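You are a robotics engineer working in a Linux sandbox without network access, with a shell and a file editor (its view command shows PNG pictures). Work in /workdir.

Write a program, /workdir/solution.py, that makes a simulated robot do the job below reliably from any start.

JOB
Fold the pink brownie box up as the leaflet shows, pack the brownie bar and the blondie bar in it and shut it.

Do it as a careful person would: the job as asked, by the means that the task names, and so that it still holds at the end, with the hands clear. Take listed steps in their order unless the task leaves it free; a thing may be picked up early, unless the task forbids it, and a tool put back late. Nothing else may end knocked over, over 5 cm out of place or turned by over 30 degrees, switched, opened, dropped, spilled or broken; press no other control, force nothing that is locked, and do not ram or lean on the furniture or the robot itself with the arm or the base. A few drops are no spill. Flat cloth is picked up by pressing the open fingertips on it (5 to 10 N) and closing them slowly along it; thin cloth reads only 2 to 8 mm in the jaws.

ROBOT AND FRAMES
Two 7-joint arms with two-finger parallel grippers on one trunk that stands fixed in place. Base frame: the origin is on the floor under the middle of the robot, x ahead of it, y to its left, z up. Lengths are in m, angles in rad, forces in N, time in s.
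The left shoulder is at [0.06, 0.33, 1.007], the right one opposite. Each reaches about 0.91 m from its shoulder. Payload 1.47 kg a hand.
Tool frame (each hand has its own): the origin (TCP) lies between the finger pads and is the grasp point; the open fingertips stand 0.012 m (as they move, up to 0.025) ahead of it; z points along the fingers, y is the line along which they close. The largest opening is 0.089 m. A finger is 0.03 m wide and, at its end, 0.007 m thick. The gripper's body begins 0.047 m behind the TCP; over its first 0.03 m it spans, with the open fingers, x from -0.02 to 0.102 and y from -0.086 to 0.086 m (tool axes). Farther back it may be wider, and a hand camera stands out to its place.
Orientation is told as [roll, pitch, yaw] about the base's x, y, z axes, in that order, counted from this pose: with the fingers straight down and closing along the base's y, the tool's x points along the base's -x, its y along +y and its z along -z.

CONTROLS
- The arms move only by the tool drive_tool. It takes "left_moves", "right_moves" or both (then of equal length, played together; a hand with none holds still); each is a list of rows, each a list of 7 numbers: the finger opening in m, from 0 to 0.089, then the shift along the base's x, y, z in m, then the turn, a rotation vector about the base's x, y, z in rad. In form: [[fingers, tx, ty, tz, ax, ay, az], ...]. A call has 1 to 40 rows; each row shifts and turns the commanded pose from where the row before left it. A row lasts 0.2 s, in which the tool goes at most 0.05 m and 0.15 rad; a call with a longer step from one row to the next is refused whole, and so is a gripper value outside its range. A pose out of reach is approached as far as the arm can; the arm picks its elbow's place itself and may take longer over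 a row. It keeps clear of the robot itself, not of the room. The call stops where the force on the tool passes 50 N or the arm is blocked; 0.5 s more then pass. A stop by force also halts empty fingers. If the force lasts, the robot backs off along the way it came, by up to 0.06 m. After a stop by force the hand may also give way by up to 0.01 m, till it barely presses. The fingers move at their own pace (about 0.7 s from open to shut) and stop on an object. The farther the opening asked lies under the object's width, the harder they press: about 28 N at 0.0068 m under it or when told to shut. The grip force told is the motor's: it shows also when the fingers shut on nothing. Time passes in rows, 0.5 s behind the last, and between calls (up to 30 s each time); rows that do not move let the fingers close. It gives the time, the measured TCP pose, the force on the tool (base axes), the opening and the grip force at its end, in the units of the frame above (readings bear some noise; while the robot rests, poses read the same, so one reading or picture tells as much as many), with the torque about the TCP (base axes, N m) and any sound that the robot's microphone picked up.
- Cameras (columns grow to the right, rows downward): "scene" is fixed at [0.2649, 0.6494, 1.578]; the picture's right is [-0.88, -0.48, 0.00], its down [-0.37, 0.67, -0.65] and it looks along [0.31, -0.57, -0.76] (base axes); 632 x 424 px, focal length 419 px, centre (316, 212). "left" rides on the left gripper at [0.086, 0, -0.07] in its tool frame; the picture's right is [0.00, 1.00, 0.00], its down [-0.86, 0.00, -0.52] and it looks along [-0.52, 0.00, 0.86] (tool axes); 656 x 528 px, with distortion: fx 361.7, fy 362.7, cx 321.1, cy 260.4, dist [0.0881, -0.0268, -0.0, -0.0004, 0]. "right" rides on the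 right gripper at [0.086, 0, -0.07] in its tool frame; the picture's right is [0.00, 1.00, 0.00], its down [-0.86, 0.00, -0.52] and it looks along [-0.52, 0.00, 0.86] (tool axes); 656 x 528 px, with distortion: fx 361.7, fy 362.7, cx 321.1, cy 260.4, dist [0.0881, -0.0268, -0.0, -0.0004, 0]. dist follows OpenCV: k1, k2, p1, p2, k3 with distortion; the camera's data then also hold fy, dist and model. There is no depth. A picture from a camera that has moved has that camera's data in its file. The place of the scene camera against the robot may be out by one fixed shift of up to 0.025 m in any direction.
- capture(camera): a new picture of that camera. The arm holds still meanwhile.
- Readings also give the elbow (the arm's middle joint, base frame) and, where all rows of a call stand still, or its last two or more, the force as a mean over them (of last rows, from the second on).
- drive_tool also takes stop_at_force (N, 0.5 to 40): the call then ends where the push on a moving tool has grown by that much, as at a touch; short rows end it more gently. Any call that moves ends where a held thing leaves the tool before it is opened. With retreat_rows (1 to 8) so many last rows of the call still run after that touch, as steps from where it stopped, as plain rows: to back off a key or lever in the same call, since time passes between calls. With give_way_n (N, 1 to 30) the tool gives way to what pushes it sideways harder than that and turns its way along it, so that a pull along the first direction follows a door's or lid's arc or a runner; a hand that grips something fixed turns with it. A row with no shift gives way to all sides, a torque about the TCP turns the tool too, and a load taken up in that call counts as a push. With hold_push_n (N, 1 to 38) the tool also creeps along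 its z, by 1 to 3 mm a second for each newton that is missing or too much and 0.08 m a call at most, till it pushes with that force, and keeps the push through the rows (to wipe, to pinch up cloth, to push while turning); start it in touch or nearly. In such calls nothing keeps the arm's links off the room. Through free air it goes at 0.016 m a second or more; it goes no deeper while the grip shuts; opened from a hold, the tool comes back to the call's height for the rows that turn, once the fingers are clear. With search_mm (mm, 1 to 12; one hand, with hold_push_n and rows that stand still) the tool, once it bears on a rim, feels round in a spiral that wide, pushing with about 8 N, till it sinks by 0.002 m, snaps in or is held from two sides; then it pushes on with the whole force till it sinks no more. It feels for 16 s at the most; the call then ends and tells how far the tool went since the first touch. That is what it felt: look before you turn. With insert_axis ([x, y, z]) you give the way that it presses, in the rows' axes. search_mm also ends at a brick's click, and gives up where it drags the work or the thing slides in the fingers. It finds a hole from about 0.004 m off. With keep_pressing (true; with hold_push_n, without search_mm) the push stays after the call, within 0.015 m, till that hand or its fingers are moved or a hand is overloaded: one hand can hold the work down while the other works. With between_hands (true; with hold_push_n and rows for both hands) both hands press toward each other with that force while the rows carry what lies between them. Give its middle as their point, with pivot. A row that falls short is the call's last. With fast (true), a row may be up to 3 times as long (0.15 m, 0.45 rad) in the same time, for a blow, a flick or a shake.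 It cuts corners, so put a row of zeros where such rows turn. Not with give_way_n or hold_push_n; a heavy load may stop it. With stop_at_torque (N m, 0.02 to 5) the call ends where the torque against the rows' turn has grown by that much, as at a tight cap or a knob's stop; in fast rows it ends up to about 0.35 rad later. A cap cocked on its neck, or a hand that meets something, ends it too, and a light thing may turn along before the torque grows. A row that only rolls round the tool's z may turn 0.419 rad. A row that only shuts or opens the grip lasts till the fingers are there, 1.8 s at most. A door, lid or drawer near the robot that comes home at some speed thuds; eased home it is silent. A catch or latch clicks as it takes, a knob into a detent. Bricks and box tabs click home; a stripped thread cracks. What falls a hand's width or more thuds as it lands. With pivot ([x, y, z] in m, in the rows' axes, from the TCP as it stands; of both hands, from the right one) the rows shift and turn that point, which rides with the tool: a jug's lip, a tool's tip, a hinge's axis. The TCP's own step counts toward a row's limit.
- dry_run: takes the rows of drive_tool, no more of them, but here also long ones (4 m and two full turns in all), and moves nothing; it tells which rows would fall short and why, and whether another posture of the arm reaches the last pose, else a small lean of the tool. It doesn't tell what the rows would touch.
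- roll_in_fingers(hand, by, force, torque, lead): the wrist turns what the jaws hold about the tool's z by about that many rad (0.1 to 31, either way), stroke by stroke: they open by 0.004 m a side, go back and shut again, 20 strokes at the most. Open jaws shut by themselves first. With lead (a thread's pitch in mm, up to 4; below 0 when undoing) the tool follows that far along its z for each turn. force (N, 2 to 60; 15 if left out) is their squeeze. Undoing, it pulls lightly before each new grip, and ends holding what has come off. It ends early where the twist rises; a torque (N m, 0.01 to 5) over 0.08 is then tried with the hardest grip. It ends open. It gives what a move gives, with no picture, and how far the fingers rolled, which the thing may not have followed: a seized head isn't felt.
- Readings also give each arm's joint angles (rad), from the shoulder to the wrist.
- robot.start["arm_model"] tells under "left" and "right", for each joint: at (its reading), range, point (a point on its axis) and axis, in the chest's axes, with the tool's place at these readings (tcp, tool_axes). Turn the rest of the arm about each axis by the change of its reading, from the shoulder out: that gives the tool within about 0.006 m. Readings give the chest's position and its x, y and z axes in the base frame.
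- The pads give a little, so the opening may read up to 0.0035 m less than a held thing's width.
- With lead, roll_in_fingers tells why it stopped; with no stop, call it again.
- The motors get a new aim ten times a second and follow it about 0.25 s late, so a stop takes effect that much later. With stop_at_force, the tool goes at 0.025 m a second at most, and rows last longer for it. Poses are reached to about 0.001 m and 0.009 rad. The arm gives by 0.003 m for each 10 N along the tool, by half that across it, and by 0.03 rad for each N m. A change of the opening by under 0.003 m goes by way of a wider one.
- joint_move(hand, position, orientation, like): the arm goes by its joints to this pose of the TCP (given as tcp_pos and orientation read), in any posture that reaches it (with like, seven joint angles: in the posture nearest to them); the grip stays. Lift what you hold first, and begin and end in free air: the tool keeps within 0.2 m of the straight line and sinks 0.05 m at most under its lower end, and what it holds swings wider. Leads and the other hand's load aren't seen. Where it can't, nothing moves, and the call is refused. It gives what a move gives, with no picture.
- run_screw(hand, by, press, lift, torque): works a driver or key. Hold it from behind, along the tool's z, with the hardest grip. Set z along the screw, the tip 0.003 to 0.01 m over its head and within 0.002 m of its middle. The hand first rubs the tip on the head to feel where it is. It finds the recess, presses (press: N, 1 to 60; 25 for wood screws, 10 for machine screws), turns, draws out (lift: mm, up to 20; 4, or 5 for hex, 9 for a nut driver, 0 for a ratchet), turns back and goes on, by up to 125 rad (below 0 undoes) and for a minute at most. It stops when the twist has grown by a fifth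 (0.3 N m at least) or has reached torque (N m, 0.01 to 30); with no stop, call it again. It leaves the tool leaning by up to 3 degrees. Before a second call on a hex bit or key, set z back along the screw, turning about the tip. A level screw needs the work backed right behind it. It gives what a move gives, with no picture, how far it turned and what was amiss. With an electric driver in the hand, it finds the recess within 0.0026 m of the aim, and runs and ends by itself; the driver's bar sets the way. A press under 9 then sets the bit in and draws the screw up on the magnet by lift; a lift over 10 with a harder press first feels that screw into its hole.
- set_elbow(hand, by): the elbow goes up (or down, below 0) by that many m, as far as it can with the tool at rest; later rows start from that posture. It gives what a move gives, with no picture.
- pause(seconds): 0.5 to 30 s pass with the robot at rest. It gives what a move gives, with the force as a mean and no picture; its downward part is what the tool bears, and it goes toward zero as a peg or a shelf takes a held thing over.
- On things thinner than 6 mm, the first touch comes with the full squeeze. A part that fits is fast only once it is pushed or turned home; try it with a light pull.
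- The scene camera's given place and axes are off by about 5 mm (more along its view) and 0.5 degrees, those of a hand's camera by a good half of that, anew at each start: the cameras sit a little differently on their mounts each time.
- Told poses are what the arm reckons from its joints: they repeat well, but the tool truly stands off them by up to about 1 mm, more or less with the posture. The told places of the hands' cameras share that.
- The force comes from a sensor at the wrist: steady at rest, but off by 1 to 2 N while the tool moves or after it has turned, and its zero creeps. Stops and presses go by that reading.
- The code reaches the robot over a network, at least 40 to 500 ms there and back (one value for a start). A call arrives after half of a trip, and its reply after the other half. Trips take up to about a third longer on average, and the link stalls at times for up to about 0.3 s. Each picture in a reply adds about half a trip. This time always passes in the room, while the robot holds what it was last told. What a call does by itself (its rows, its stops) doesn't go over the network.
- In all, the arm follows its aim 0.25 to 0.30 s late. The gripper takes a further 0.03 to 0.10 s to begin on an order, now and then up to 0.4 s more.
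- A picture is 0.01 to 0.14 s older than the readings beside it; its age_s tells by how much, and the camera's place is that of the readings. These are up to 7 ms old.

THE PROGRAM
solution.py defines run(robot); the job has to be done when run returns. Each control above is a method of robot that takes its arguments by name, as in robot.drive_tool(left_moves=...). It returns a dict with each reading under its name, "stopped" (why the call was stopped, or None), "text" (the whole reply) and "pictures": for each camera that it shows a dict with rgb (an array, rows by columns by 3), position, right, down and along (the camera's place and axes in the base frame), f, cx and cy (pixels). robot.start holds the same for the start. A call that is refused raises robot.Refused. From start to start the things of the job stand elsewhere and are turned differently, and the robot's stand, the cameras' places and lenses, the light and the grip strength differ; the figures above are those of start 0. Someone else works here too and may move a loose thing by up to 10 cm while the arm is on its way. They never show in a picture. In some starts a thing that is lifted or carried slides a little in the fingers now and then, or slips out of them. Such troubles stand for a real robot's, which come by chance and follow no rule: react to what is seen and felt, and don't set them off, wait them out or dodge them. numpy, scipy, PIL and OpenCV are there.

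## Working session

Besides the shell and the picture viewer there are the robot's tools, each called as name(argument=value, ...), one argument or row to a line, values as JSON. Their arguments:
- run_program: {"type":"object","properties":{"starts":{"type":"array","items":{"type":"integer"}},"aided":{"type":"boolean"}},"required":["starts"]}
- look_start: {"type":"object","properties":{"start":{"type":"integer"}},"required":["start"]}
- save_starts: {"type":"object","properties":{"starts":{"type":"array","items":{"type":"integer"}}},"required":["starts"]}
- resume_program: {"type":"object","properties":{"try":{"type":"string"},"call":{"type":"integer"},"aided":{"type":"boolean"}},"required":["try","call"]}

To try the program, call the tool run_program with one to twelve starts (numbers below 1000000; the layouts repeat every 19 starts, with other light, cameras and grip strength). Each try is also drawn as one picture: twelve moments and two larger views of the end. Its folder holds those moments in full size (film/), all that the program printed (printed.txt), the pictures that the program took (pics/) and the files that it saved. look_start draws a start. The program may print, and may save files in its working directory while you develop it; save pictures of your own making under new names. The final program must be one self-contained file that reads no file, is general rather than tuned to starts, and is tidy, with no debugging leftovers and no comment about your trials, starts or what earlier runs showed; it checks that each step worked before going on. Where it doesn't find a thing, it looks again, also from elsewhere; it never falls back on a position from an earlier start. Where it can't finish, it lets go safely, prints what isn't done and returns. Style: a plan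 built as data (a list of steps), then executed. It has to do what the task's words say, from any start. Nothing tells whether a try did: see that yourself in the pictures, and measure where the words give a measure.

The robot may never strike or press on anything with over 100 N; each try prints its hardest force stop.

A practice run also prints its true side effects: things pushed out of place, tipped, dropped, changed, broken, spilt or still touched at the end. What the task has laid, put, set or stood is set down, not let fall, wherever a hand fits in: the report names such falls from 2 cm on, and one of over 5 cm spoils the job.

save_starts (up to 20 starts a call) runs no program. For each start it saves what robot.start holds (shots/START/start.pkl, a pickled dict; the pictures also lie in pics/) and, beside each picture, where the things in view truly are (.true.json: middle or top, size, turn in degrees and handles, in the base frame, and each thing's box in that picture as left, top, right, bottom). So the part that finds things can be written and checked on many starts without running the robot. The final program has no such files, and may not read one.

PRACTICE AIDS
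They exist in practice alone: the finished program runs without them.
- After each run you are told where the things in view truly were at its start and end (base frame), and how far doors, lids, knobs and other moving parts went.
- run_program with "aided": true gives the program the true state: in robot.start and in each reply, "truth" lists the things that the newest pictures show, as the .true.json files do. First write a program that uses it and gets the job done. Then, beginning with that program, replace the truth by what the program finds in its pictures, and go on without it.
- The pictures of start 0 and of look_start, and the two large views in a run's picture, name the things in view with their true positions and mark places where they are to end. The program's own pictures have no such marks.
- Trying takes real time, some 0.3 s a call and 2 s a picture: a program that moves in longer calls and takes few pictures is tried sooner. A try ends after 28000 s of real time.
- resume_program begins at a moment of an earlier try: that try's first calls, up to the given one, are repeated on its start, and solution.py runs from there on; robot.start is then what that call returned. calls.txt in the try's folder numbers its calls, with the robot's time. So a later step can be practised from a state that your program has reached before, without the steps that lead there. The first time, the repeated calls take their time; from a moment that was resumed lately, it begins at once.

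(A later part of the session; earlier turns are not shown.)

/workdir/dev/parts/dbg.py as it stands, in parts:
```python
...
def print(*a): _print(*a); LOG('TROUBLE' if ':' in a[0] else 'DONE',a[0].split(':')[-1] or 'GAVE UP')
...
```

run_program(
  starts=[67,68,69,70,71,72,73,74,75,85],
)

```text
start 67: the program ran to its end; ended at 517 s after 289 calls; force stops 0; side effects: none; picture: runs/078_start67/film.png
truly, at the start (base frame, m): pink brownie box middle [0.577, 0.105, 0.785], turned 26.0 degrees; brownie bar middle [0.671, -0.232, 0.8], turned 92.0 degrees; pink brownie box inside top [0.576, 0.107, 0.787], turned 26.0 degrees; blondie bar middle [0.581, -0.234, 0.8], turned 92.0 degrees; pink brownie box left side middle [0.486, 0.062, 0.785], turned to -0.0 degrees (shut 90.0, open 0.0); pink brownie box left back ear middle [0.441, 0.157, 0.785], turned to 0.0 degrees (shut 90.0, open 0.0); pink brownie box back wall middle [0.531, 0.201, 0.785], turned to -0.0 degrees (shut 90.0, open 0.0); pink brownie box left front ear middle [0.533, -0.035, 0.785], turned to -0.0 degrees (shut 90.0, open 0.0); pink brownie box left lid wing middle [0.405, 0.255, 0.785], turned to 0.0 degrees (shut 90.0, open 0.0); pink brownie box front wall middle [0.623, 0.01, 0.785], turned to -0.0 degrees (shut 90.0, open 0.0); pink brownie box lid middle [0.488, 0.291, 0.785], turned to -0.0 degrees (shut 90.0, open 0.0); pink brownie box wall top middle [0.634, -0.015, 0.785], turned to -0.0 degrees (shut 90.0, open 0.0); pink brownie box right side middle [0.668, 0.149, 0.785], turned to -0.0 degrees (shut 90.0, open 0.0); pink brownie box right back ear middle [0.622, 0.244, 0.785], turned to 0.0 degrees (shut 90.0, open 0.0); pink brownie box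 inner wall middle [0.646, -0.039, 0.785], turned to 0.0 degrees (shut 90.0, open 0.0); pink brownie box right lid wing middle [0.568, 0.333, 0.785], turned to 0.0 degrees (shut 90.0, open 0.0)
truly, at the end (base frame, m): pink brownie box middle [0.5, 0.092, 0.785], turned -2.0 degrees; pink brownie box inside top [0.5, 0.094, 0.787], turned -2.0 degrees; pink brownie box wall top middle [0.498, 0.014, 0.833], turned to 91.9 degrees (shut 90.0, open 0.0); pink brownie box front wall middle [0.498, 0.011, 0.809], turned to 89.4 degrees (shut 90.0, open 0.0); pink brownie box left front ear middle [0.45, 0.016, 0.809], turned to 89.6 degrees (shut 90.0, open 0.0); pink brownie box lid flap middle [0.498, 0.021, 0.81], turned to 89.9 degrees (shut 90.0, open 0.0); pink brownie box inner wall middle [0.498, 0.018, 0.809], turned to 87.3 degrees (shut 90.0, open 0.0); pink brownie box lid middle [0.5, 0.097, 0.831], turned to 90.7 degrees (shut 90.0, open 0.0); pink brownie box left lid wing middle [0.428, 0.097, 0.813], turned to 87.7 degrees (shut 90.0, open 0.0); pink brownie box left side middle [0.423, 0.095, 0.809], turned to 89.3 degrees (shut 90.0, open 0.0); pink brownie box right lid wing middle [0.573, 0.092, 0.813], turned to 87.7 degrees (shut 90.0, open 0.0); pink brownie box right side middle [0.577, 0.09, 0.809], turned to 89.3 degrees (shut 90.0, open 0.0); pink brownie box back wall middle [0.503, 0.174, 0.809], turned to 90.5 degrees (shut 90.0, open 0.0); serving slab middle [0.626, -0.233, 0.787], turned 92.0 degrees; leaflet middle [0.857, -0.043, 0.916], turned -94.0 degrees; bundled apron middle [0.565, 0.646, 0.843], turned -82.0 degrees
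truly, parts that move: pink brownie box left side turns from 90 (shut) to 0 (open) degrees: -0 at the start, -0 to 134.2 on the way, 89.3 at the end; pink brownie box left back ear turns from 90 (shut) to 0 (open) degrees: 0 at the start, -0.2 to 159.2 on the way, 90.8 at the end; pink brownie box back wall turns from 90 (shut) to 0 (open) degrees: -0 at the start, -0.1 to 90.6 on the way, 90.5 at the end; pink brownie box left front ear turns from 90 (shut) to 0 (open) degrees: -0 at the start, -0.2 to 157 on the way, 89.6 at the end; pink brownie box left lid wing turns from 90 (shut) to 0 (open) degrees: 0 at the start, 0 to 106.3 on the way, 87.7 at the end; pink brownie box front wall turns from 90 (shut) to 0 (open) degrees: -0 at the start, -0 to 90.6 on the way, 89.4 at the end; pink brownie box lid turns from 90 (shut) to 0 (open) degrees: -0 at the start, -1 to 90.7 on the way, 90.7 at the end; pink brownie box wall top turns from 90 (shut) to 0 (open) degrees: -0 at the start, -0 to 98.1 on the way, 91.9 at the end
done

start 68: the program ran to its end; ended at 569 s after 308 calls; force stops 1, the hardest at 50 N; side effects: none; picture: runs/078_start68/film.png
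truly, at the start (base frame, m): pink brownie box middle [0.599, 0.259, 0.785], turned -35.0 degrees; brownie bar middle [0.722, -0.091, 0.8], turned 114.0 degrees; pink brownie box inside top [0.6, 0.26, 0.787], turned -35.0 degrees; blondie bar middle [0.64, -0.128, 0.8], turned 114.0 degrees; pink brownie box left front ear middle [0.455, 0.229, 0.785], turned to -0.0 degrees (shut 90.0, open 0.0); pink brownie box left side middle [0.517, 0.317, 0.785], turned to -0.0 degrees (shut 90.0, open 0.0); pink brownie box front wall middle [0.539, 0.172, 0.785], turned to -0.0 degrees (shut 90.0, open 0.0); pink brownie box wall top middle [0.523, 0.15, 0.785], turned to -0.0 degrees (shut 90.0, open 0.0); pink brownie box inner wall middle [0.507, 0.128, 0.785], turned to 0.0 degrees (shut 90.0, open 0.0); pink brownie box left back ear middle [0.578, 0.403, 0.785], turned to 0.0 degrees (shut 90.0, open 0.0); pink brownie box right front ear middle [0.62, 0.113, 0.785], turned to -0.0 degrees (shut 90.0, open 0.0); pink brownie box back wall middle [0.66, 0.346, 0.785], turned to -0.0 degrees (shut 90.0, open 0.0); pink brownie box right side middle [0.682, 0.201, 0.785], turned to -0.0 degrees (shut 90.0, open 0.0); pink brownie box right back ear middle [0.742, 0.287, 0.785], turned to 0.0 degrees (shut 90.0, open 0.0); pink brownie box left lid wing middle [0.646, 0.482, 0.785], turned to 0.0 degrees (shut 90.0, open 0.0); pink brownie box lid middle [0.718, 0.428, 0.785], turned to 0.0 degrees (shut 90.0, open 0.0)
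truly, at the end (base frame, m): pink brownie box middle [0.497, 0.097, 0.785], turned -1.0 degrees; pink brownie box inside top [0.497, 0.099, 0.787], turned -1.0 degrees; pink brownie box wall top middle [0.495, 0.019, 0.833], turned to 88.1 degrees (shut 90.0, open 0.0); pink brownie box front wall middle [0.495, 0.015, 0.809], turned to 89.4 degrees (shut 90.0, open 0.0); pink brownie box lid flap middle [0.496, 0.026, 0.811], turned to 91.1 degrees (shut 90.0, open 0.0); pink brownie box left front ear middle [0.448, 0.02, 0.809], turned to 89.6 degrees (shut 90.0, open 0.0); pink brownie box inner wall middle [0.496, 0.022, 0.81], turned to 91.0 degrees (shut 90.0, open 0.0); pink brownie box lid middle [0.497, 0.102, 0.832], turned to 90.3 degrees (shut 90.0, open 0.0); pink brownie box left lid wing middle [0.424, 0.1, 0.813], turned to 87.7 degrees (shut 90.0, open 0.0); pink brownie box left side middle [0.42, 0.099, 0.809], turned to 89.2 degrees (shut 90.0, open 0.0); pink brownie box right lid wing middle [0.57, 0.097, 0.813], turned to 87.7 degrees (shut 90.0, open 0.0); pink brownie box right side middle [0.574, 0.095, 0.809], turned to 89.3 degrees (shut 90.0, open 0.0); pink brownie box back wall middle [0.499, 0.178, 0.809], turned to 90.6 degrees (shut 90.0, open 0.0); serving slab middle [0.681, -0.109, 0.787], turned 114.0 degrees
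truly, parts that move: pink brownie box left front ear turns from 90 (shut) to 0 (open) degrees: -0 at the start, -2.9 to 157.7 on the way, 89.6 at the end; pink brownie box left side turns from 90 (shut) to 0 (open) degrees: -0 at the start, -0 to 135.9 on the way, 89.2 at the end; pink brownie box front wall turns from 90 (shut) to 0 (open) degrees: -0 at the start, -0.1 to 90.6 on the way, 89.4 at the end; pink brownie box wall top turns from 90 (shut) to 0 (open) degrees: -0 at the start, -0 to 95.3 on the way, 88.1 at the end; pink brownie box inner wall turns from 90 (shut) to 0 (open) degrees: 0 at the start, 0 to 111.7 on the way, 91 at the end; pink brownie box left back ear turns from 90 (shut) to 0 (open) degrees: 0 at the start, -2.9 to 160.1 on the way, 91 at the end; pink brownie box right front ear turns from 90 (shut) to 0 (open) degrees: -0 at the start, -0.2 to 159.8 on the way, 89.6 at the end; pink brownie box back wall turns from 90 (shut) to 0 (open) degrees: -0 at the start, -0.1 to 90.6 on the way, 90.6 at the end
roll the inner wall over and lock it: stopped in row 2 (left hand): the force on the tool passed its limit at 50 N (the readings are from after the stop); the commanded pose is now the measured one
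done

start 69: the program ran to its end; ended at 538 s after 285 calls; force stops 0; side effects: none; picture: runs/078_start69/film.png
truly, at the start (base frame, m): pink brownie box middle [0.383, 0.038, 0.785], turned -8.0 degrees; brownie bar middle [0.515, -0.253, 0.8], turned 84.0 degrees; pink brownie box inside top [0.383, 0.039, 0.787], turned -8.0 degrees; blondie bar middle [0.425, -0.243, 0.8], turned 84.0 degrees; pink brownie box right side middle [0.483, 0.023, 0.785], turned to -0.0 degrees (shut 90.0, open 0.0); pink brownie box right back ear middle [0.497, 0.128, 0.785], turned to 0.0 degrees (shut 90.0, open 0.0); pink brownie box back wall middle [0.398, 0.142, 0.785], turned to -0.0 degrees (shut 90.0, open 0.0); pink brownie box right front ear middle [0.468, -0.083, 0.785], turned to -0.0 degrees (shut 90.0, open 0.0); pink brownie box front wall middle [0.368, -0.067, 0.785], turned to -0.0 degrees (shut 90.0, open 0.0); pink brownie box wall top middle [0.365, -0.094, 0.785], turned to -0.0 degrees (shut 90.0, open 0.0); pink brownie box left side middle [0.283, 0.052, 0.785], turned to -0.0 degrees (shut 90.0, open 0.0); pink brownie box inner wall middle [0.361, -0.121, 0.785], turned to 0.0 degrees (shut 90.0, open 0.0); pink brownie box right lid wing middle [0.502, 0.232, 0.785], turned to 0.0 degrees (shut 90.0, open 0.0); pink brownie box left back ear middle [0.298, 0.156, 0.785], turned to 0.0 degrees (shut 90.0, open 0.0); pink brownie box lid middle [0.412, 0.242, 0.785], turned to 0.0 degrees (shut 90.0, open 0.0); pink brownie box left front ear middle [0.269, -0.055, 0.785], turned to -0.0 degrees (shut 90.0, open 0.0)
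truly, at the end (base frame, m): pink brownie box middle [0.487, 0.097, 0.785], turned -2.0 degrees; pink brownie box inside top [0.487, 0.099, 0.787], turned -2.0 degrees; pink brownie box wall top middle [0.485, 0.018, 0.833], turned to 89.8 degrees (shut 90.0, open 0.0); pink brownie box front wall middle [0.485, 0.015, 0.809], turned to 89.4 degrees (shut 90.0, open 0.0); pink brownie box lid flap middle [0.485, 0.025, 0.812], turned to 90.1 degrees (shut 90.0, open 0.0); pink brownie box left front ear middle [0.437, 0.02, 0.809], turned to 89.6 degrees (shut 90.0, open 0.0); pink brownie box inner wall middle [0.485, 0.022, 0.809], turned to 89.4 degrees (shut 90.0, open 0.0); pink brownie box lid middle [0.488, 0.101, 0.832], turned to 90.2 degrees (shut 90.0, open 0.0); pink brownie box left lid wing middle [0.415, 0.101, 0.814], turned to 87.7 degrees (shut 90.0, open 0.0); pink brownie box left side middle [0.411, 0.099, 0.809], turned to 89.2 degrees (shut 90.0, open 0.0); pink brownie box right lid wing middle [0.56, 0.096, 0.814], turned to 87.7 degrees (shut 90.0, open 0.0); pink brownie box right side middle [0.564, 0.094, 0.809], turned to 89.2 degrees (shut 90.0, open 0.0); pink brownie box back wall middle [0.49, 0.178, 0.809], turned to 90.5 degrees (shut 90.0, open 0.0); serving slab middle [0.47, -0.248, 0.787], turned 84.0 degrees; leaflet middle [0.76, -0.084, 0.916], turned -80.0 degrees; bundled apron middle [0.418, 0.651, 0.843], turned -82.0 degrees
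truly, parts that move: pink brownie box right side turns from 90 (shut) to 0 (open) degrees: -0 at the start, -0 to 133.7 on the way, 89.2 at the end; pink brownie box right back ear turns from 90 (shut) to 0 (open) degrees: 0 at the start, -0.1 to 162 on the way, 92.4 at the end; pink brownie box back wall turns from 90 (shut) to 0 (open) degrees: -0 at the start, -0.1 to 90.5 on the way, 90.5 at the end; pink brownie box right front ear turns from 90 (shut) to 0 (open) degrees: -0 at the start, -0.2 to 160.4 on the way, 89.6 at the end; pink brownie box front wall turns from 90 (shut) to 0 (open) degrees: -0 at the start, -0 to 90.6 on the way, 89.4 at the end; pink brownie box wall top turns from 90 (shut) to 0 (open) degrees: -0 at the start, -0 to 98.1 on the way, 89.8 at the end; pink brownie box left side turns from 90 (shut) to 0 (open) degrees: -0 at the start, -0 to 134.9 on the way, 89.2 at the end; pink brownie box inner wall turns from 90 (shut) to 0 (open) degrees: 0 at the start, 0 to 109.7 on the way, 89.4 at the end
done

start 70: the program ran to its end; ended at 556 s after 302 calls; force stops 0; side effects: brownie bar was let fall 3 cm into its place; picture: runs/078_start70/film.png
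truly, at the start (base frame, m): pink brownie box middle [0.618, 0.133, 0.785], turned -11.0 degrees; brownie bar middle [0.768, -0.073, 0.8], turned 156.0 degrees; pink brownie box inside top [0.619, 0.135, 0.787], turned -11.0 degrees; blondie bar middle [0.73, -0.155, 0.8], turned 156.0 degrees; pink brownie box left side middle [0.52, 0.153, 0.785], turned to -0.0 degrees (shut 90.0, open 0.0); pink brownie box left back ear middle [0.54, 0.256, 0.785], turned to 0.0 degrees (shut 90.0, open 0.0); pink brownie box left front ear middle [0.499, 0.047, 0.785], turned to -0.0 degrees (shut 90.0, open 0.0); pink brownie box left lid wing middle [0.57, 0.356, 0.785], turned to 0.0 degrees (shut 90.0, open 0.0); pink brownie box back wall middle [0.639, 0.237, 0.785], turned to -0.0 degrees (shut 90.0, open 0.0); pink brownie box front wall middle [0.598, 0.029, 0.785], turned to -0.0 degrees (shut 90.0, open 0.0); pink brownie box lid middle [0.658, 0.336, 0.785], turned to 0.0 degrees (shut 90.0, open 0.0); pink brownie box wall top middle [0.593, 0.003, 0.785], turned to -0.0 degrees (shut 90.0, open 0.0); pink brownie box inner wall middle [0.587, -0.024, 0.785], turned to 0.0 degrees (shut 90.0, open 0.0); pink brownie box right side middle [0.717, 0.114, 0.785], turned to -0.0 degrees (shut 90.0, open 0.0); pink brownie box right back ear middle [0.737, 0.217, 0.785], turned to 0.0 degrees (shut 90.0, open 0.0)
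truly, at the end (base frame, m): pink brownie box middle [0.536, 0.102, 0.785], turned -1.0 degrees; brownie bar middle [0.687, 0.031, 0.794], turned 106.0 degrees; pink brownie box inside top [0.536, 0.104, 0.787], turned -1.0 degrees; blondie bar middle [0.73, -0.155, 0.8], turned 156.0 degrees; pink brownie box lid flap middle [0.542, 0.308, 0.942], turned to 91.5 degrees (shut 90.0, open 0.0); pink brownie box wall top middle [0.534, 0.023, 0.833], turned to 88.8 degrees (shut 90.0, open 0.0); pink brownie box inner wall middle [0.534, 0.027, 0.81], turned to 90.3 degrees (shut 90.0, open 0.0); pink brownie box front wall middle [0.534, 0.02, 0.809], turned to 89.4 degrees (shut 90.0, open 0.0); pink brownie box left front ear middle [0.487, 0.025, 0.81], turned to 89.6 degrees (shut 90.0, open 0.0); pink brownie box right side middle [0.613, 0.1, 0.809], turned to 89.1 degrees (shut 90.0, open 0.0); pink brownie box left side middle [0.459, 0.104, 0.809], turned to 89.1 degrees (shut 90.0, open 0.0); pink brownie box right back ear middle [0.588, 0.178, 0.809], turned to 91.6 degrees (shut 90.0, open 0.0); pink brownie box left back ear middle [0.488, 0.181, 0.809], turned to 91.7 degrees (shut 90.0, open 0.0); pink brownie box lid middle [0.541, 0.271, 0.873], turned to 6.4 degrees (shut 90.0, open 0.0); pink brownie box left lid wing middle [0.457, 0.265, 0.885], turned to 50.8 degrees (shut 90.0, open 0.0); pink brownie box back wall middle [0.539, 0.202, 0.801], turned to 41.2 degrees (shut 90.0, open 0.0)
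truly, parts that move: pink brownie box left side turns from 90 (shut) to 0 (open) degrees: -0 at the start, -0 to 134.3 on the way, 89.1 at the end; pink brownie box left back ear turns from 90 (shut) to 0 (open) degrees: 0 at the start, -0.3 to 160.9 on the way, 91.7 at the end; pink brownie box left front ear turns from 90 (shut) to 0 (open) degrees: -0 at the start, -0.3 to 160.1 on the way, 89.6 at the end; pink brownie box left lid wing turns from 90 (shut) to 0 (open) degrees: 0 at the start, 0 to 88.6 on the way, 50.8 at the end; pink brownie box back wall turns from 90 (shut) to 0 (open) degrees: -0 at the start, -0.1 to 90.6 on the way, 41.2 at the end; pink brownie box front wall turns from 90 (shut) to 0 (open) degrees: -0 at the start, -0.1 to 90.6 on the way, 89.4 at the end; pink brownie box lid turns from 90 (shut) to 0 (open) degrees: 0 at the start, -0.8 to 19.2 on the way, 6.4 at the end; pink brownie box wall top turns from 90 (shut) to 0 (open) degrees: -0 at the start, -0 to 98.3 on the way, 88.8 at the end
pack the brownie bar: stopped in row 3 (right hand): the held thing left the tool; the commanded pose is now the measured one
pack the brownie bar: stopped in row 4 (right hand): the held thing left the tool; the commanded pose is now the measured one
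pack the brownie bar: stopped in row 3 (right hand): the held thing left the tool; the commanded pose is now the measured one
pack the brownie bar: the bar does not lie in the box
Not done: pack the brownie bar

start 71: the program ran to its end; ended at 557 s after 290 calls; force stops 0; side effects: none; picture: runs/078_start71/film.png
truly, at the start (base frame, m): pink brownie box middle [0.543, 0.181, 0.785], turned 39.0 degrees; brownie bar middle [0.497, -0.11, 0.8], turned -81.0 degrees; pink brownie box inside top [0.542, 0.182, 0.787], turned 39.0 degrees; blondie bar middle [0.586, -0.095, 0.8], turned -81.0 degrees; pink brownie box left back ear middle [0.399, 0.199, 0.785], turned to 0.0 degrees (shut 90.0, open 0.0); serving slab middle [0.541, -0.102, 0.787], turned -81.0 degrees; pink brownie box left lid wing middle [0.341, 0.286, 0.785], turned to 0.0 degrees (shut 90.0, open 0.0); pink brownie box back wall middle [0.477, 0.263, 0.785], turned to -0.0 degrees (shut 90.0, open 0.0); pink brownie box lid middle [0.413, 0.341, 0.785], turned to -0.0 degrees (shut 90.0, open 0.0); pink brownie box left side middle [0.465, 0.117, 0.785], turned to 0.0 degrees (shut 90.0, open 0.0); pink brownie box left front ear middle [0.533, 0.034, 0.785], turned to -0.0 degrees (shut 90.0, open 0.0); pink brownie box lid flap middle [0.353, 0.415, 0.785], turned to 0.0 degrees (shut 90.0, open 0.0); pink brownie box right lid wing middle [0.481, 0.4, 0.785], turned to 0.0 degrees (shut 90.0, open 0.0); pink brownie box right back ear middle [0.555, 0.326, 0.785], turned to 0.0 degrees (shut 90.0, open 0.0); pink brownie box wall top middle [0.627, 0.078, 0.785], turned to -0.0 degrees (shut 90.0, open 0.0); pink brownie box front wall middle [0.61, 0.099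, 0.785], turned to -0.0 degrees (shut 90.0, open 0.0)
truly, at the end (base frame, m): pink brownie box middle [0.495, 0.093, 0.785], turned -3.0 degrees; pink brownie box inside top [0.495, 0.095, 0.787], turned -3.0 degrees; pink brownie box wall top middle [0.492, 0.015, 0.833], turned to 89.6 degrees (shut 90.0, open 0.0); pink brownie box front wall middle [0.491, 0.011, 0.809], turned to 89.4 degrees (shut 90.0, open 0.0); pink brownie box lid flap middle [0.492, 0.022, 0.811], turned to 90.8 degrees (shut 90.0, open 0.0); pink brownie box inner wall middle [0.492, 0.018, 0.809], turned to 89.6 degrees (shut 90.0, open 0.0); pink brownie box left front ear middle [0.444, 0.017, 0.809], turned to 89.6 degrees (shut 90.0, open 0.0); pink brownie box lid middle [0.495, 0.097, 0.832], turned to 90.5 degrees (shut 90.0, open 0.0); serving slab middle [0.541, -0.102, 0.787], turned -81.0 degrees; pink brownie box left lid wing middle [0.422, 0.098, 0.813], turned to 87.7 degrees (shut 90.0, open 0.0); pink brownie box left side middle [0.418, 0.096, 0.809], turned to 89.3 degrees (shut 90.0, open 0.0); pink brownie box right lid wing middle [0.568, 0.092, 0.813], turned to 87.7 degrees (shut 90.0, open 0.0); pink brownie box right side middle [0.572, 0.09, 0.809], turned to 89.3 degrees (shut 90.0, open 0.0); pink brownie box back wall middle [0.499, 0.174, 0.809], turned to 90.6 degrees (shut 90.0, open 0.0); leaflet middle [0.894, 0.092, 0.916], turned -108.0 degrees
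truly, parts that move: pink brownie box left back ear turns from 90 (shut) to 0 (open) degrees: 0 at the start, -0.2 to 160.5 on the way, 91.6 at the end; pink brownie box left lid wing turns from 90 (shut) to 0 (open) degrees: 0 at the start, 0 to 106.4 on the way, 87.7 at the end; pink brownie box back wall turns from 90 (shut) to 0 (open) degrees: -0 at the start, -0.1 to 90.6 on the way, 90.6 at the end; pink brownie box lid turns from 90 (shut) to 0 (open) degrees: -0 at the start, -0.8 to 90.5 on the way, 90.5 at the end; pink brownie box left side turns from 90 (shut) to 0 (open) degrees: 0 at the start, 0 to 134.2 on the way, 89.3 at the end; pink brownie box left front ear turns from 90 (shut) to 0 (open) degrees: -0 at the start, -0.2 to 158.6 on the way, 89.6 at the end; pink brownie box lid flap turns from 90 (shut) to 0 (open) degrees: 0 at the start, 0 to 155 on the way, 90.8 at the end; pink brownie box right lid wing turns from 90 (shut) to 0 (open) degrees: 0 at the start, 0 to 105.2 on the way, 87.7 at the end
done

start 72: the program ran to its end; ended at 499 s after 282 calls; force stops 0; side effects: none; picture: runs/078_start72/film.png
truly, at the start (base frame, m): pink brownie box middle [0.448, 0.229, 0.785], turned -36.0 degrees; brownie bar middle [0.442, -0.091, 0.8], turned -97.0 degrees; pink brownie box inside top [0.449, 0.23, 0.787], turned -36.0 degrees; blondie bar middle [0.532, -0.102, 0.8], turned -97.0 degrees; serving slab middle [0.487, -0.096, 0.787], turned -97.0 degrees; pink brownie box left side middle [0.366, 0.288, 0.785], turned to -0.0 degrees (shut 90.0, open 0.0); pink brownie box front wall middle [0.386, 0.143, 0.785], turned to -0.0 degrees (shut 90.0, open 0.0); pink brownie box left front ear middle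 [0.304, 0.201, 0.785], turned to -0.0 degrees (shut 90.0, open 0.0); pink brownie box wall top middle [0.37, 0.121, 0.785], turned to -0.0 degrees (shut 90.0, open 0.0); pink brownie box back wall middle [0.51, 0.315, 0.785], turned to -0.0 degrees (shut 90.0, open 0.0); pink brownie box left back ear middle [0.428, 0.373, 0.785], turned to 0.0 degrees (shut 90.0, open 0.0); pink brownie box inner wall middle [0.354, 0.099, 0.785], turned to 0.0 degrees (shut 90.0, open 0.0); pink brownie box right side middle [0.53, 0.17, 0.785], turned to -0.0 degrees (shut 90.0, open 0.0); pink brownie box right front ear middle [0.466, 0.083, 0.785], turned to -0.0 degrees (shut 90.0, open 0.0); pink brownie box right back ear middle [0.591, 0.255, 0.785], turned to 0.0 degrees (shut 90.0, open 0.0); pink brownie box lid middle [0.569, 0.396, 0.785], turned to 0.0 degrees (shut 90.0, open 0.0)
truly, at the end (base frame, m): pink brownie box middle [0.495, 0.098, 0.785], turned -1.0 degrees; pink brownie box inside top [0.495, 0.1, 0.787], turned -1.0 degrees; pink brownie box wall top middle [0.494, 0.019, 0.833], turned to 90.6 degrees (shut 90.0, open 0.0); pink brownie box front wall middle [0.494, 0.016, 0.809], turned to 89.4 degrees (shut 90.0, open 0.0); pink brownie box left front ear middle [0.446, 0.02, 0.809], turned to 89.6 degrees (shut 90.0, open 0.0); pink brownie box lid flap middle [0.494, 0.027, 0.811], turned to 90.2 degrees (shut 90.0, open 0.0); pink brownie box inner wall middle [0.494, 0.023, 0.809], turned to 88.5 degrees (shut 90.0, open 0.0); pink brownie box lid middle [0.495, 0.102, 0.832], turned to 90.6 degrees (shut 90.0, open 0.0); serving slab middle [0.487, -0.096, 0.787], turned -97.0 degrees; pink brownie box left lid wing middle [0.422, 0.101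, 0.813], turned to 87.7 degrees (shut 90.0, open 0.0); pink brownie box left side middle [0.418, 0.099, 0.809], turned to 89.3 degrees (shut 90.0, open 0.0); pink brownie box right lid wing middle [0.567, 0.099, 0.813], turned to 87.7 degrees (shut 90.0, open 0.0); pink brownie box right side middle [0.572, 0.097, 0.809], turned to 89.2 degrees (shut 90.0, open 0.0); pink brownie box back wall middle [0.496, 0.179, 0.809], turned to 90.5 degrees (shut 90.0, open 0.0); leaflet middle [0.796, 0.17, 0.916], turned -106.0 degrees
truly, parts that move: pink brownie box left side turns from 90 (shut) to 0 (open) degrees: -0 at the start, -0 to 133.4 on the way, 89.3 at the end; pink brownie box front wall turns from 90 (shut) to 0 (open) degrees: -0 at the start, -0.1 to 90.6 on the way, 89.4 at the end; pink brownie box left front ear turns from 90 (shut) to 0 (open) degrees: -0 at the start, -0.1 to 161.9 on the way, 89.6 at the end; pink brownie box wall top turns from 90 (shut) to 0 (open) degrees: -0 at the start, -0 to 97.9 on the way, 90.6 at the end; pink brownie box back wall turns from 90 (shut) to 0 (open) degrees: -0 at the start, -0.1 to 90.6 on the way, 90.5 at the end; pink brownie box left back ear turns from 90 (shut) to 0 (open) degrees: 0 at the start, 0 to 163.3 on the way, 93.1 at the end; pink brownie box inner wall turns from 90 (shut) to 0 (open) degrees: 0 at the start, 0 to 107.2 on the way, 88.5 at the end; pink brownie box right side turns from 90 (shut) to 0 (open) degrees: -0 at the start, -0 to 135.3 on the way, 89.2 at the end
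done

start 73: the program ran to its end; ended at 731 s after 353 calls; force stops 0; side effects: bake brownie broken; brownie bar was let fall 3 cm into its place; picture: runs/078_start73/film.png
truly, at the start (base frame, m): pink brownie box middle [0.573, 0.157, 0.785], turned -19.0 degrees; brownie bar middle [0.472, -0.169, 0.8], turned -88.0 degrees; pink brownie box inside top [0.574, 0.159, 0.787], turned -19.0 degrees; blondie bar middle [0.562, -0.166, 0.8], turned -88.0 degrees; serving slab middle [0.517, -0.167, 0.787], turned -88.0 degrees; pink brownie box left side middle [0.478, 0.191, 0.785], turned to -0.0 degrees (shut 90.0, open 0.0); pink brownie box left back ear middle [0.513, 0.29, 0.785], turned to 0.0 degrees (shut 90.0, open 0.0); pink brownie box left front ear middle [0.443, 0.089, 0.785], turned to -0.0 degrees (shut 90.0, open 0.0); pink brownie box back wall middle [0.608, 0.257, 0.785], turned to -0.0 degrees (shut 90.0, open 0.0); pink brownie box inner wall middle [0.52, 0.006, 0.785], turned to 0.0 degrees (shut 90.0, open 0.0); pink brownie box left lid wing middle [0.557, 0.385, 0.785], turned to 0.0 degrees (shut 90.0, open 0.0); pink brownie box front wall middle [0.538, 0.058, 0.785], turned to -0.0 degrees (shut 90.0, open 0.0); pink brownie box wall top middle [0.529, 0.032, 0.785], turned to -0.0 degrees (shut 90.0, open 0.0); pink brownie box lid middle [0.642, 0.352, 0.785], turned to 0.0 degrees (shut 90.0, open 0.0); pink brownie box right side middle [0.668, 0.124, 0.785], turned to -0.0 degrees (shut 90.0, open 0.0); pink brownie box right front ear middle [0.632, 0.023, 0.785], turned to -0.0 degrees (shut 90.0, open 0.0)
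truly, at the end (base frame, m): pink brownie box middle [0.495, 0.094, 0.785], turned -2.0 degrees; pink brownie box inside top [0.495, 0.096, 0.787], turned -2.0 degrees; pink brownie box wall top middle [0.493, 0.016, 0.833], turned to 90.6 degrees (shut 90.0, open 0.0); pink brownie box front wall middle [0.492, 0.013, 0.809], turned to 89.4 degrees (shut 90.0, open 0.0); pink brownie box lid flap middle [0.493, 0.023, 0.811], turned to 89.9 degrees (shut 90.0, open 0.0); pink brownie box left front ear middle [0.445, 0.018, 0.809], turned to 89.6 degrees (shut 90.0, open 0.0); pink brownie box inner wall middle [0.493, 0.02, 0.809], turned to 88.6 degrees (shut 90.0, open 0.0); pink brownie box lid middle [0.495, 0.099, 0.832], turned to 90.4 degrees (shut 90.0, open 0.0); pink brownie box left lid wing middle [0.423, 0.099, 0.813], turned to 87.7 degrees (shut 90.0, open 0.0); pink brownie box left side middle [0.418, 0.097, 0.809], turned to 89.3 degrees (shut 90.0, open 0.0); pink brownie box right lid wing middle [0.568, 0.094, 0.813], turned to 87.7 degrees (shut 90.0, open 0.0); pink brownie box right side middle [0.572, 0.092, 0.809], turned to 89.2 degrees (shut 90.0, open 0.0); serving slab middle [0.517, -0.167, 0.787], turned -88.0 degrees; pink brownie box back wall middle [0.498, 0.176, 0.809], turned to 90.5 degrees (shut 90.0, open 0.0); leaflet middle [0.817, 0.109, 0.916], turned -98.0 degrees
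truly, parts that move: pink brownie box left side turns from 90 (shut) to 0 (open) degrees: -0 at the start, -0 to 132.5 on the way, 89.3 at the end; pink brownie box left back ear turns from 90 (shut) to 0 (open) degrees: 0 at the start, 0 to 160.8 on the way, 92 at the end; pink brownie box left front ear turns from 90 (shut) to 0 (open) degrees: -0 at the start, -0.1 to 158.8 on the way, 89.6 at the end; pink brownie box back wall turns from 90 (shut) to 0 (open) degrees: -0 at the start, -0.1 to 90.6 on the way, 90.5 at the end; pink brownie box inner wall turns from 90 (shut) to 0 (open) degrees: 0 at the start, 0 to 110.8 on the way, 88.6 at the end; pink brownie box left lid wing turns from 90 (shut) to 0 (open) degrees: 0 at the start, 0 to 106.3 on the way, 87.7 at the end; pink brownie box front wall turns from 90 (shut) to 0 (open) degrees: -0 at the start, -0.1 to 90.7 on the way, 89.4 at the end; pink brownie box wall top turns from 90 (shut) to 0 (open) degrees: -0 at the start, -0 to 113.1 on the way, 90.6 at the end
roll the inner wall over and lock it: the tabs did not click
pack the brownie bar: stopped in row 3 (right hand): the held thing left the tool; the commanded pose is now the measured one
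done

start 74: the program ran to its end; ended at 311 s after 153 calls; force stops 0; side effects: none; picture: runs/078_start74/film.png
truly, at the start (base frame, m): pink brownie box middle [0.543, 0.204, 0.785], turned -24.0 degrees; brownie bar middle [0.728, -0.108, 0.8], turned 84.0 degrees; pink brownie box inside top [0.543, 0.206, 0.787], turned -24.0 degrees; blondie bar middle [0.638, -0.099, 0.8], turned 84.0 degrees; pink brownie box left front ear middle [0.408, 0.146, 0.785], turned to -0.0 degrees (shut 90.0, open 0.0); pink brownie box left side middle [0.451, 0.245, 0.785], turned to -0.0 degrees (shut 90.0, open 0.0); pink brownie box wall top middle [0.489, 0.082, 0.785], turned to -0.0 degrees (shut 90.0, open 0.0); pink brownie box front wall middle [0.5, 0.107, 0.785], turned to -0.0 degrees (shut 90.0, open 0.0); pink brownie box inner wall middle [0.478, 0.058, 0.785], turned to 0.0 degrees (shut 90.0, open 0.0); pink brownie box left back ear middle [0.493, 0.341, 0.785], turned to 0.0 degrees (shut 90.0, open 0.0); pink brownie box right front ear middle [0.592, 0.066, 0.785], turned to -0.0 degrees (shut 90.0, open 0.0); pink brownie box back wall middle [0.585, 0.301, 0.785], turned to -0.0 degrees (shut 90.0, open 0.0); pink brownie box right side middle [0.635, 0.164, 0.785], turned to -0.0 degrees (shut 90.0, open 0.0)
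truly, at the end (base frame, m): pink brownie box middle [0.488, 0.163, 0.785], turned -10.0 degrees; brownie bar middle [0.728, -0.108, 0.8], turned 84.0 degrees; pink brownie box inside top [0.488, 0.164, 0.787], turned -10.0 degrees; blondie bar middle [0.638, -0.099, 0.8], turned 84.0 degrees; pink brownie box left front ear middle [0.386, 0.072, 0.808], turned to -0.1 degrees (shut 90.0, open 0.0); pink brownie box wall top middle [0.464, 0.032, 0.786], turned to 0.9 degrees (shut 90.0, open 0.0); pink brownie box inner wall middle [0.459, 0.005, 0.786], turned to -0.0 degrees (shut 90.0, open 0.0); pink brownie box front wall middle [0.469, 0.059, 0.785], turned to 0.4 degrees (shut 90.0, open 0.0); pink brownie box right front ear middle [0.561, 0.04, 0.802], turned to -1.5 degrees (shut 90.0, open 0.0); pink brownie box left side middle [0.405, 0.178, 0.808], turned to 72.1 degrees (shut 90.0, open 0.0); pink brownie box right back ear middle [0.574, 0.226, 0.821], turned to 91.2 degrees (shut 90.0, open 0.0); pink brownie box left back ear middle [0.444, 0.249, 0.816], turned to 91.5 degrees (shut 90.0, open 0.0); pink brownie box right side middle [0.58, 0.146, 0.802], turned to 45.7 degrees (shut 90.0, open 0.0); pink brownie box lid middle [0.524, 0.366, 0.785], turned to -0.2 degrees (shut 90.0, open 0.0); pink brownie box back wall middle [0.507, 0.267, 0.785], turned to 0.1 degrees (shut 90.0, open 0.0); pink brownie box right lid wing middle [0.614, 0.353, 0.785], turned to 0.5 degrees (shut 90.0, open 0.0)
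truly, parts that move: pink brownie box left front ear turns from 90 (shut) to 0 (open) degrees: -0 at the start, -0.1 to 0.1 on the way, -0.1 at the end; pink brownie box left side turns from 90 (shut) to 0 (open) degrees: -0 at the start, -0 to 132.3 on the way, 72.1 at the end; pink brownie box wall top turns from 90 (shut) to 0 (open) degrees: -0 at the start, -0 to 1.4 on the way, 0.9 at the end; pink brownie box front wall turns from 90 (shut) to 0 (open) degrees: -0 at the start, -0.1 to 0.5 on the way, 0.4 at the end; pink brownie box inner wall turns from 90 (shut) to 0 (open) degrees: 0 at the start, 0 to 0 on the way, -0 at the end; pink brownie box left back ear turns from 90 (shut) to 0 (open) degrees: 0 at the start, 0 to 160.1 on the way, 91.5 at the end; pink brownie box right front ear turns from 90 (shut) to 0 (open) degrees: -0 at the start, -1.5 to -0 on the way, -1.5 at the end; pink brownie box back wall turns from 90 (shut) to 0 (open) degrees: -0 at the start, -0 to 0.3 on the way, 0.1 at the end
turn the far front ear in: the far front ear has not stayed folded
turn the far front ear in: the far front ear has not stayed folded
turn the far front ear in: the far front ear has not stayed folded
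turn the far front ear in: the far front ear has not stayed folded
Not done: turn the far front ear in

start 75: the program ran to its end; ended at 539 s after 282 calls; force stops 0; side effects: none; picture: runs/078_start75/film.png
truly, at the start (base frame, m): pink brownie box middle [0.546, 0.149, 0.785], turned -28.0 degrees; brownie bar middle [0.582, -0.11, 0.8], turned -81.0 degrees; pink brownie box inside top [0.547, 0.151, 0.787], turned -28.0 degrees; blondie bar middle [0.671, -0.097, 0.8], turned -81.0 degrees; pink brownie box left front ear middle [0.407, 0.101, 0.785], turned to -0.0 degrees (shut 90.0, open 0.0); pink brownie box left side middle [0.457, 0.196, 0.785], turned to -0.0 degrees (shut 90.0, open 0.0); pink brownie box left back ear middle [0.507, 0.289, 0.785], turned to 0.0 degrees (shut 90.0, open 0.0); pink brownie box front wall middle [0.497, 0.056, 0.785], turned to -0.0 degrees (shut 90.0, open 0.0); pink brownie box inner wall middle [0.471, 0.008, 0.785], turned to 0.0 degrees (shut 90.0, open 0.0); pink brownie box wall top middle [0.484, 0.032, 0.785], turned to -0.0 degrees (shut 90.0, open 0.0); pink brownie box back wall middle [0.596, 0.243, 0.785], turned to -0.0 degrees (shut 90.0, open 0.0); serving slab middle [0.627, -0.104, 0.787], turned -81.0 degrees; pink brownie box right front ear middle [0.585, 0.007, 0.785], turned to -0.0 degrees (shut 90.0, open 0.0); pink brownie box left lid wing middle [0.564, 0.377, 0.785], turned to 0.0 degrees (shut 90.0, open 0.0); pink brownie box right side middle [0.635, 0.102, 0.785], turned to -0.0 degrees (shut 90.0, open 0.0)
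truly, at the end (base frame, m): pink brownie box middle [0.493, 0.095, 0.785], turned -2.0 degrees; pink brownie box inside top [0.493, 0.096, 0.787], turned -2.0 degrees; pink brownie box wall top middle [0.49, 0.016, 0.833], turned to 90.2 degrees (shut 90.0, open 0.0); pink brownie box front wall middle [0.49, 0.013, 0.809], turned to 89.4 degrees (shut 90.0, open 0.0); pink brownie box lid flap middle [0.49, 0.023, 0.811], turned to 90.6 degrees (shut 90.0, open 0.0); pink brownie box left front ear middle [0.442, 0.018, 0.809], turned to 89.6 degrees (shut 90.0, open 0.0); pink brownie box inner wall middle [0.49, 0.02, 0.809], turned to 88.9 degrees (shut 90.0, open 0.0); pink brownie box lid middle [0.493, 0.099, 0.832], turned to 90.3 degrees (shut 90.0, open 0.0); pink brownie box left lid wing middle [0.42, 0.099, 0.813], turned to 87.7 degrees (shut 90.0, open 0.0); pink brownie box left side middle [0.416, 0.097, 0.809], turned to 89.3 degrees (shut 90.0, open 0.0); pink brownie box right lid wing middle [0.565, 0.094, 0.813], turned to 87.7 degrees (shut 90.0, open 0.0); pink brownie box right side middle [0.569, 0.092, 0.809], turned to 89.2 degrees (shut 90.0, open 0.0); pink brownie box back wall middle [0.496, 0.176, 0.809], turned to 90.6 degrees (shut 90.0, open 0.0); serving slab middle [0.627, -0.104, 0.787], turned -81.0 degrees
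truly, parts that move: pink brownie box left front ear turns from 90 (shut) to 0 (open) degrees: -0 at the start, -0.1 to 160.8 on the way, 89.6 at the end; pink brownie box left side turns from 90 (shut) to 0 (open) degrees: -0 at the start, -0 to 132.6 on the way, 89.3 at the end; pink brownie box left back ear turns from 90 (shut) to 0 (open) degrees: 0 at the start, 0 to 163.2 on the way, 93.1 at the end; pink brownie box front wall turns from 90 (shut) to 0 (open) degrees: -0 at the start, -0.1 to 90.5 on the way, 89.4 at the end; pink brownie box inner wall turns from 90 (shut) to 0 (open) degrees: 0 at the start, 0 to 107.2 on the way, 88.9 at the end; pink brownie box wall top turns from 90 (shut) to 0 (open) degrees: -0 at the start, -0 to 98.1 on the way, 90.2 at the end; pink brownie box back wall turns from 90 (shut) to 0 (open) degrees: -0 at the start, -0.1 to 90.6 on the way, 90.6 at the end; pink brownie box right front ear turns from 90 (shut) to 0 (open) degrees: -0 at the start, -1.8 to 157.7 on the way, 89.6 at the end
done

start 85: the program ran to its end; ended at 525 s after 283 calls; force stops 1, the hardest at 50 N; side effects: none; picture: runs/078_start85/film.png
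truly, at the start (base frame, m): pink brownie box middle [0.369, 0.223, 0.785], turned 11.0 degrees; brownie bar middle [0.354, -0.059, 0.8], turned -77.0 degrees; pink brownie box inside top [0.369, 0.225, 0.787], turned 11.0 degrees; blondie bar middle [0.442, -0.039, 0.8], turned -77.0 degrees; pink brownie box right back ear middle [0.449, 0.345, 0.785], turned to 0.0 degrees (shut 90.0, open 0.0); pink brownie box back wall middle [0.35, 0.327, 0.785], turned to -0.0 degrees (shut 90.0, open 0.0); pink brownie box right lid wing middle [0.42, 0.446, 0.785], turned to 0.0 degrees (shut 90.0, open 0.0); pink brownie box right side middle [0.468, 0.242, 0.785], turned to -0.0 degrees (shut 90.0, open 0.0); pink brownie box lid middle [0.331, 0.426, 0.785], turned to 0.0 degrees (shut 90.0, open 0.0); serving slab middle [0.398, -0.049, 0.787], turned -77.0 degrees; pink brownie box left back ear middle [0.251, 0.308, 0.785], turned to 0.0 degrees (shut 90.0, open 0.0); pink brownie box left lid wing middle [0.242, 0.412, 0.785], turned to 0.0 degrees (shut 90.0, open 0.0); pink brownie box lid flap middle [0.314, 0.52, 0.785], turned to 0.0 degrees (shut 90.0, open 0.0); pink brownie box right front ear middle [0.488, 0.136, 0.785], turned to -0.0 degrees (shut 90.0, open 0.0); pink brownie box left side middle [0.27, 0.205, 0.785], turned to -0.0 degrees (shut 90.0, open 0.0); pink brownie box inner wall middle [0.399, 0.066, 0.785], turned to 0.0 degrees (shut 90.0, open 0.0)
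truly, at the end (base frame, m): pink brownie box middle [0.492, 0.147, 0.785], turned -1.0 degrees; pink brownie box inside top [0.492, 0.148, 0.787], turned -1.0 degrees; pink brownie box wall top middle [0.49, 0.068, 0.833], turned to 91.4 degrees (shut 90.0, open 0.0); pink brownie box front wall middle [0.49, 0.065, 0.809], turned to 89.4 degrees (shut 90.0, open 0.0); pink brownie box lid flap middle [0.49, 0.075, 0.812], turned to 90.3 degrees (shut 90.0, open 0.0); pink brownie box inner wall middle [0.49, 0.072, 0.809], turned to 87.7 degrees (shut 90.0, open 0.0); pink brownie box left front ear middle [0.443, 0.07, 0.809], turned to 89.6 degrees (shut 90.0, open 0.0); pink brownie box lid middle [0.492, 0.151, 0.832], turned to 90.0 degrees (shut 90.0, open 0.0); pink brownie box left lid wing middle [0.419, 0.15, 0.814], turned to 87.7 degrees (shut 90.0, open 0.0); serving slab middle [0.398, -0.049, 0.787], turned -77.0 degrees; pink brownie box left side middle [0.415, 0.149, 0.809], turned to 89.3 degrees (shut 90.0, open 0.0); pink brownie box right lid wing middle [0.565, 0.146, 0.814], turned to 87.7 degrees (shut 90.0, open 0.0); pink brownie box right side middle [0.569, 0.145, 0.809], turned to 89.3 degrees (shut 90.0, open 0.0); pink brownie box back wall middle [0.494, 0.228, 0.809], turned to 90.5 degrees (shut 90.0, open 0.0); leaflet middle [0.764, 0.146, 0.916], turned -85.0 degrees
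truly, parts that move: pink brownie box right back ear turns from 90 (shut) to 0 (open) degrees: 0 at the start, -0.1 to 160.1 on the way, 91.3 at the end; pink brownie box back wall turns from 90 (shut) to 0 (open) degrees: -0 at the start, -0.2 to 90.6 on the way, 90.5 at the end; pink brownie box right lid wing turns from 90 (shut) to 0 (open) degrees: 0 at the start, 0 to 104.9 on the way, 87.7 at the end; pink brownie box right side turns from 90 (shut) to 0 (open) degrees: -0 at the start, -0 to 134.2 on the way, 89.3 at the end; pink brownie box lid turns from 90 (shut) to 0 (open) degrees: 0 at the start, -0.9 to 90 on the way, 90 at the end; pink brownie box left back ear turns from 90 (shut) to 0 (open) degrees: 0 at the start, 0 to 159.8 on the way, 91 at the end; pink brownie box left lid wing turns from 90 (shut) to 0 (open) degrees: 0 at the start, 0 to 106.3 on the way, 87.7 at the end; pink brownie box lid flap turns from 90 (shut) to 0 (open) degrees: 0 at the start, 0 to 153.7 on the way, 90.3 at the end
slide the blank to where both hands reach it: stopped in row 19 (left hand): the force on the tool passed its limit at 50 N (the readings are from after the stop); the commanded pose is now the measured one
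done
```

```bash
cd /workdir/runs; for s in 70 73; do sed -n '/STEP 15/,/STEP 16/p' 078_start$s/log.txt | grep -v -e park -e ' rise' -e let_go -e SEE -e close_in | cut -c1-130; echo; done; python3 - <<'EOF'
import glob,numpy as np
array=list; inf=1e9
class Frame:
    def __init__(s,origin,yaw): pass
for d in sorted(glob.glob('/workdir/runs/078*')):
    R=[eval(l) for l in open(d+'/joints.txt')]
    print(d[-2:],*[f"{x['right_gripper_width']*1e3:.1f}/{x['right_gripper_force']}" for x in R if x['tag']=='carry'])
EOF
```

```text
STEP 15 pack the brownie bar
421 #202 pack l[-0 250.6 225.1]g60 F[-1 1 -4] rF[-0 0 22]
  BAR brownie True [768.  -73.6 799.6] -24 None
429 #207 descend r[237.8 -169.1 45.9]g69 F[0 -0 0]
  BAR brownie True [768.2 -73.6 799.6] -25 None
431 #210 descend r[236.6 -168.8 21.6]g69 F[1 -0 0]
434 #212 carry r[237.2 -168.6 23.9]g42 F[0 -0 0] stopped in row 3 (right hand): the held thing left the tool; the commanded pose i
436 #213 carry r[237.9 -169.5 70.9]g42 F[0 -0 -1]
438 #214 set_down r[237.4 -170.6 25.5]g42 F[0 -0 0]
440 #215 set_down r[238.7 -170.1 18.5]g42 F[2 0 3]
TROUBLE  the held thing left the tool; the commanded pose is now the measured one
455 #226 pack l[-0.4 249.7 224.8]g60 F[-1 1 -4]
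458 #228 packed r[0.6 -40.1 130.2]g89 F[0 -0 0]
  BAR brownie False [536.3 100.9 796.4] -25 None
  BAR brownie True [769.2 -75.3 799.6] -24 None
464 #233 descend r[236.1 -170.7 46.3]g71 F[0 -0 0]
  BAR brownie True [769.  -75.7 799.6] -24 None
466 #236 descend r[235.4 -171.6 20.8]g71 F[0 0 0]
470 #238 carry r[236.6 -172 30.7]g42 F[0 -0 -1] stopped in row 4 (right hand): the held thing left the tool; the commanded pose is
471 #239 carry r[236.5 -171.2 70.2]g42 F[1 -0 -1]
473 #240 set_down r[236.8 -171.4 26.8]g41 F[0 -0 -0]
474 #241 set_down r[237.6 -170.9 21]g42 F[-0 -1 5]
TROUBLE  the held thing left the tool; the commanded pose is now the measured one
489 #251 pack l[0 249.6 225]g60 F[-1 1 -4]
492 #253 packed r[0.5 -40.5 130.6]g89 F[1 -0 0]
  BAR brownie False [536.2 101.2 796.4] -24 None
  BAR brownie True [759.6 -68.4 799.6] -19 None
497 #258 descend r[227.5 -164.9 45.2]g69 F[1 -0 0]
  BAR brownie True [759.7 -68.2 799.6] -19 None
499 #261 descend r[226.5 -164.1 20.4]g69 F[0 -0 0]
502 #263 carry r[226.5 -164.4 22.4]g43 F[1 -0 -0] stopped in row 3 (right hand): the held thing left the tool; the commanded pose 
504 #264 carry r[228.1 -163.9 71.4]g42 F[0 -0 -1]
506 #265 set_down r[227 -164.4 25.8]g42 F[0 0 -1]
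508 #266 set_down r[227.9 -163.5 17.8]g42 F[1 1 2]
TROUBLE  the held thing left the tool; the commanded pose is now the measured one
522 #276 pack l[-0.1 249.9 225.3]g60 F[-1 1 -4]
525 #278 packed r[-0.4 -39.8 128.6]g89 F[1 0 -0]
  BAR brownie False [536.2 101.3 796.4] -19 None
  BAR brownie True [759.8 -68.3 799.6] -19 None
530 #283 descend r[228.1 -164.7 46.9]g69 F[1 -0 0]
  BAR brownie True [759.9 -68.4 799.6] -19 None
532 #286 descend r[227 -165 21.3]g69 F[1 -0 0]
537 #288 carry r[155.7 -105.8 43.4]g42 F[1 -0 -1]
544 #292 carry r[29.2 -0.2 41.4]g41 F[0 -0 0]
545 #295 set_down r[30.2 -0.3 22.3]g41 F[1 -0 0]
547 #296 set_down r[29.9 -0.1 11.9]g41 F[0 -0 0]
552 #298 packed r[0.2 -40 129.5]g89 F[0 -0 0]
  BAR brownie False [536.4 100.3 796.4] -19 None
TROUBLE  the bar does not lie in the box
TROUBLE GAVE UP

STEP 15 pack the brownie bar
555 #250 pack l[0.1 251.2 225.5]g60 F[0 -0 0] rF[0 -1 22]
  BAR brownie True [ 472.5 -168.3  800. ] -88 None
563 #254 descend r[-12.4 -270.6 42.8]g70 F[1 3 3]
  BAR brownie True [ 472.8 -168.2  800. ] -87 None
566 #257 descend r[-12.3 -270.6 18.4]g70 F[1 3 3]
572 #259 carry r[8.1 -144.3 41]g42 F[1 4 2]
577 #263 carry r[30 0.6 40.1]g42 F[1 4 2]
580 #266 set_down r[29.7 0.6 19.3]g42 F[1 3 2]
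582 #267 set_down r[30 0.8 10.4]g42 F[1 4 3] stopped in row 3 (right hand): the held thing left the tool; the commanded pose is no
586 #268 carry r[-13.2 -269.1 70.1]g42 F[1 4 2]
589 #270 set_down r[-11.8 -269.9 21.9]g42 F[1 4 2]
590 #271 set_down r[-11.4 -269.8 13.3]g42 F[0 3 4]
TROUBLE  the held thing left the tool; the commanded pose is now the measured one
606 #281 pack l[-0.3 249.9 224.8]g60 F[0 0 -1]
609 #282 packed r[0.9 -40.9 131.2]g89 F[1 1 1]
  BAR brownie False [490.8 101.3 796.8] -87 None
  BAR brownie True [ 474.1 -168.4  800. ] -86 None
618 #287 descend r[-10.1 -271 41.7]g70 F[1 4 3]
  BAR brownie True [ 474.7 -168.9  800. ] -86 None
621 #290 descend r[-8.9 -270.7 17.1]g70 F[1 4 2]
626 #292 carry r[9.3 -144.6 39]g42 F[1 3 1]
631 #296 carry r[31.1 0.6 38.2]g42 F[1 4 2]
634 #299 set_down r[30.6 0.8 20.2]g42 F[1 3 6]
636 #300 set_down r[30.9 1 15.4]g43 F[-2 1 13]
643 #302 packed r[0.8 -39.4 129.9]g89 F[1 1 1]
  BAR brownie True [517.7 103.  796.8] -91 None
STEP 16 pack the blondie bar

67 41.6/1.5 41.6/1.8 44.0/6.8 44.0/7.0
68 42.1/1.4 42.1/1.5 43.6/9.1 43.6/9.1
69 42.2/1.4 42.2/1.7 44.0/7.3 44.0/6.9
70 42.5/2.5 42.1/2.2 42.1/2.0 42.1/1.8 42.9/3.4 42.1/1.4 41.7/1.2 41.3/0.1
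71 41.8/1.5 41.8/1.1 44.0/7.5 44.0/7.6
72 42.0/2.0 42.0/1.5 44.1/6.2 44.1/6.9
73 41.5/1.4 41.5/1.6 41.5/2.0 42.0/0.9 41.5/0.1 43.7/10.1 43.7/9.2
74
75 41.7/1.2 41.7/2.0 44.0/6.0 44.0/6.1
85 42.3/1.1 42.3/1.2 44.1/6.3 44.1/6.8
```

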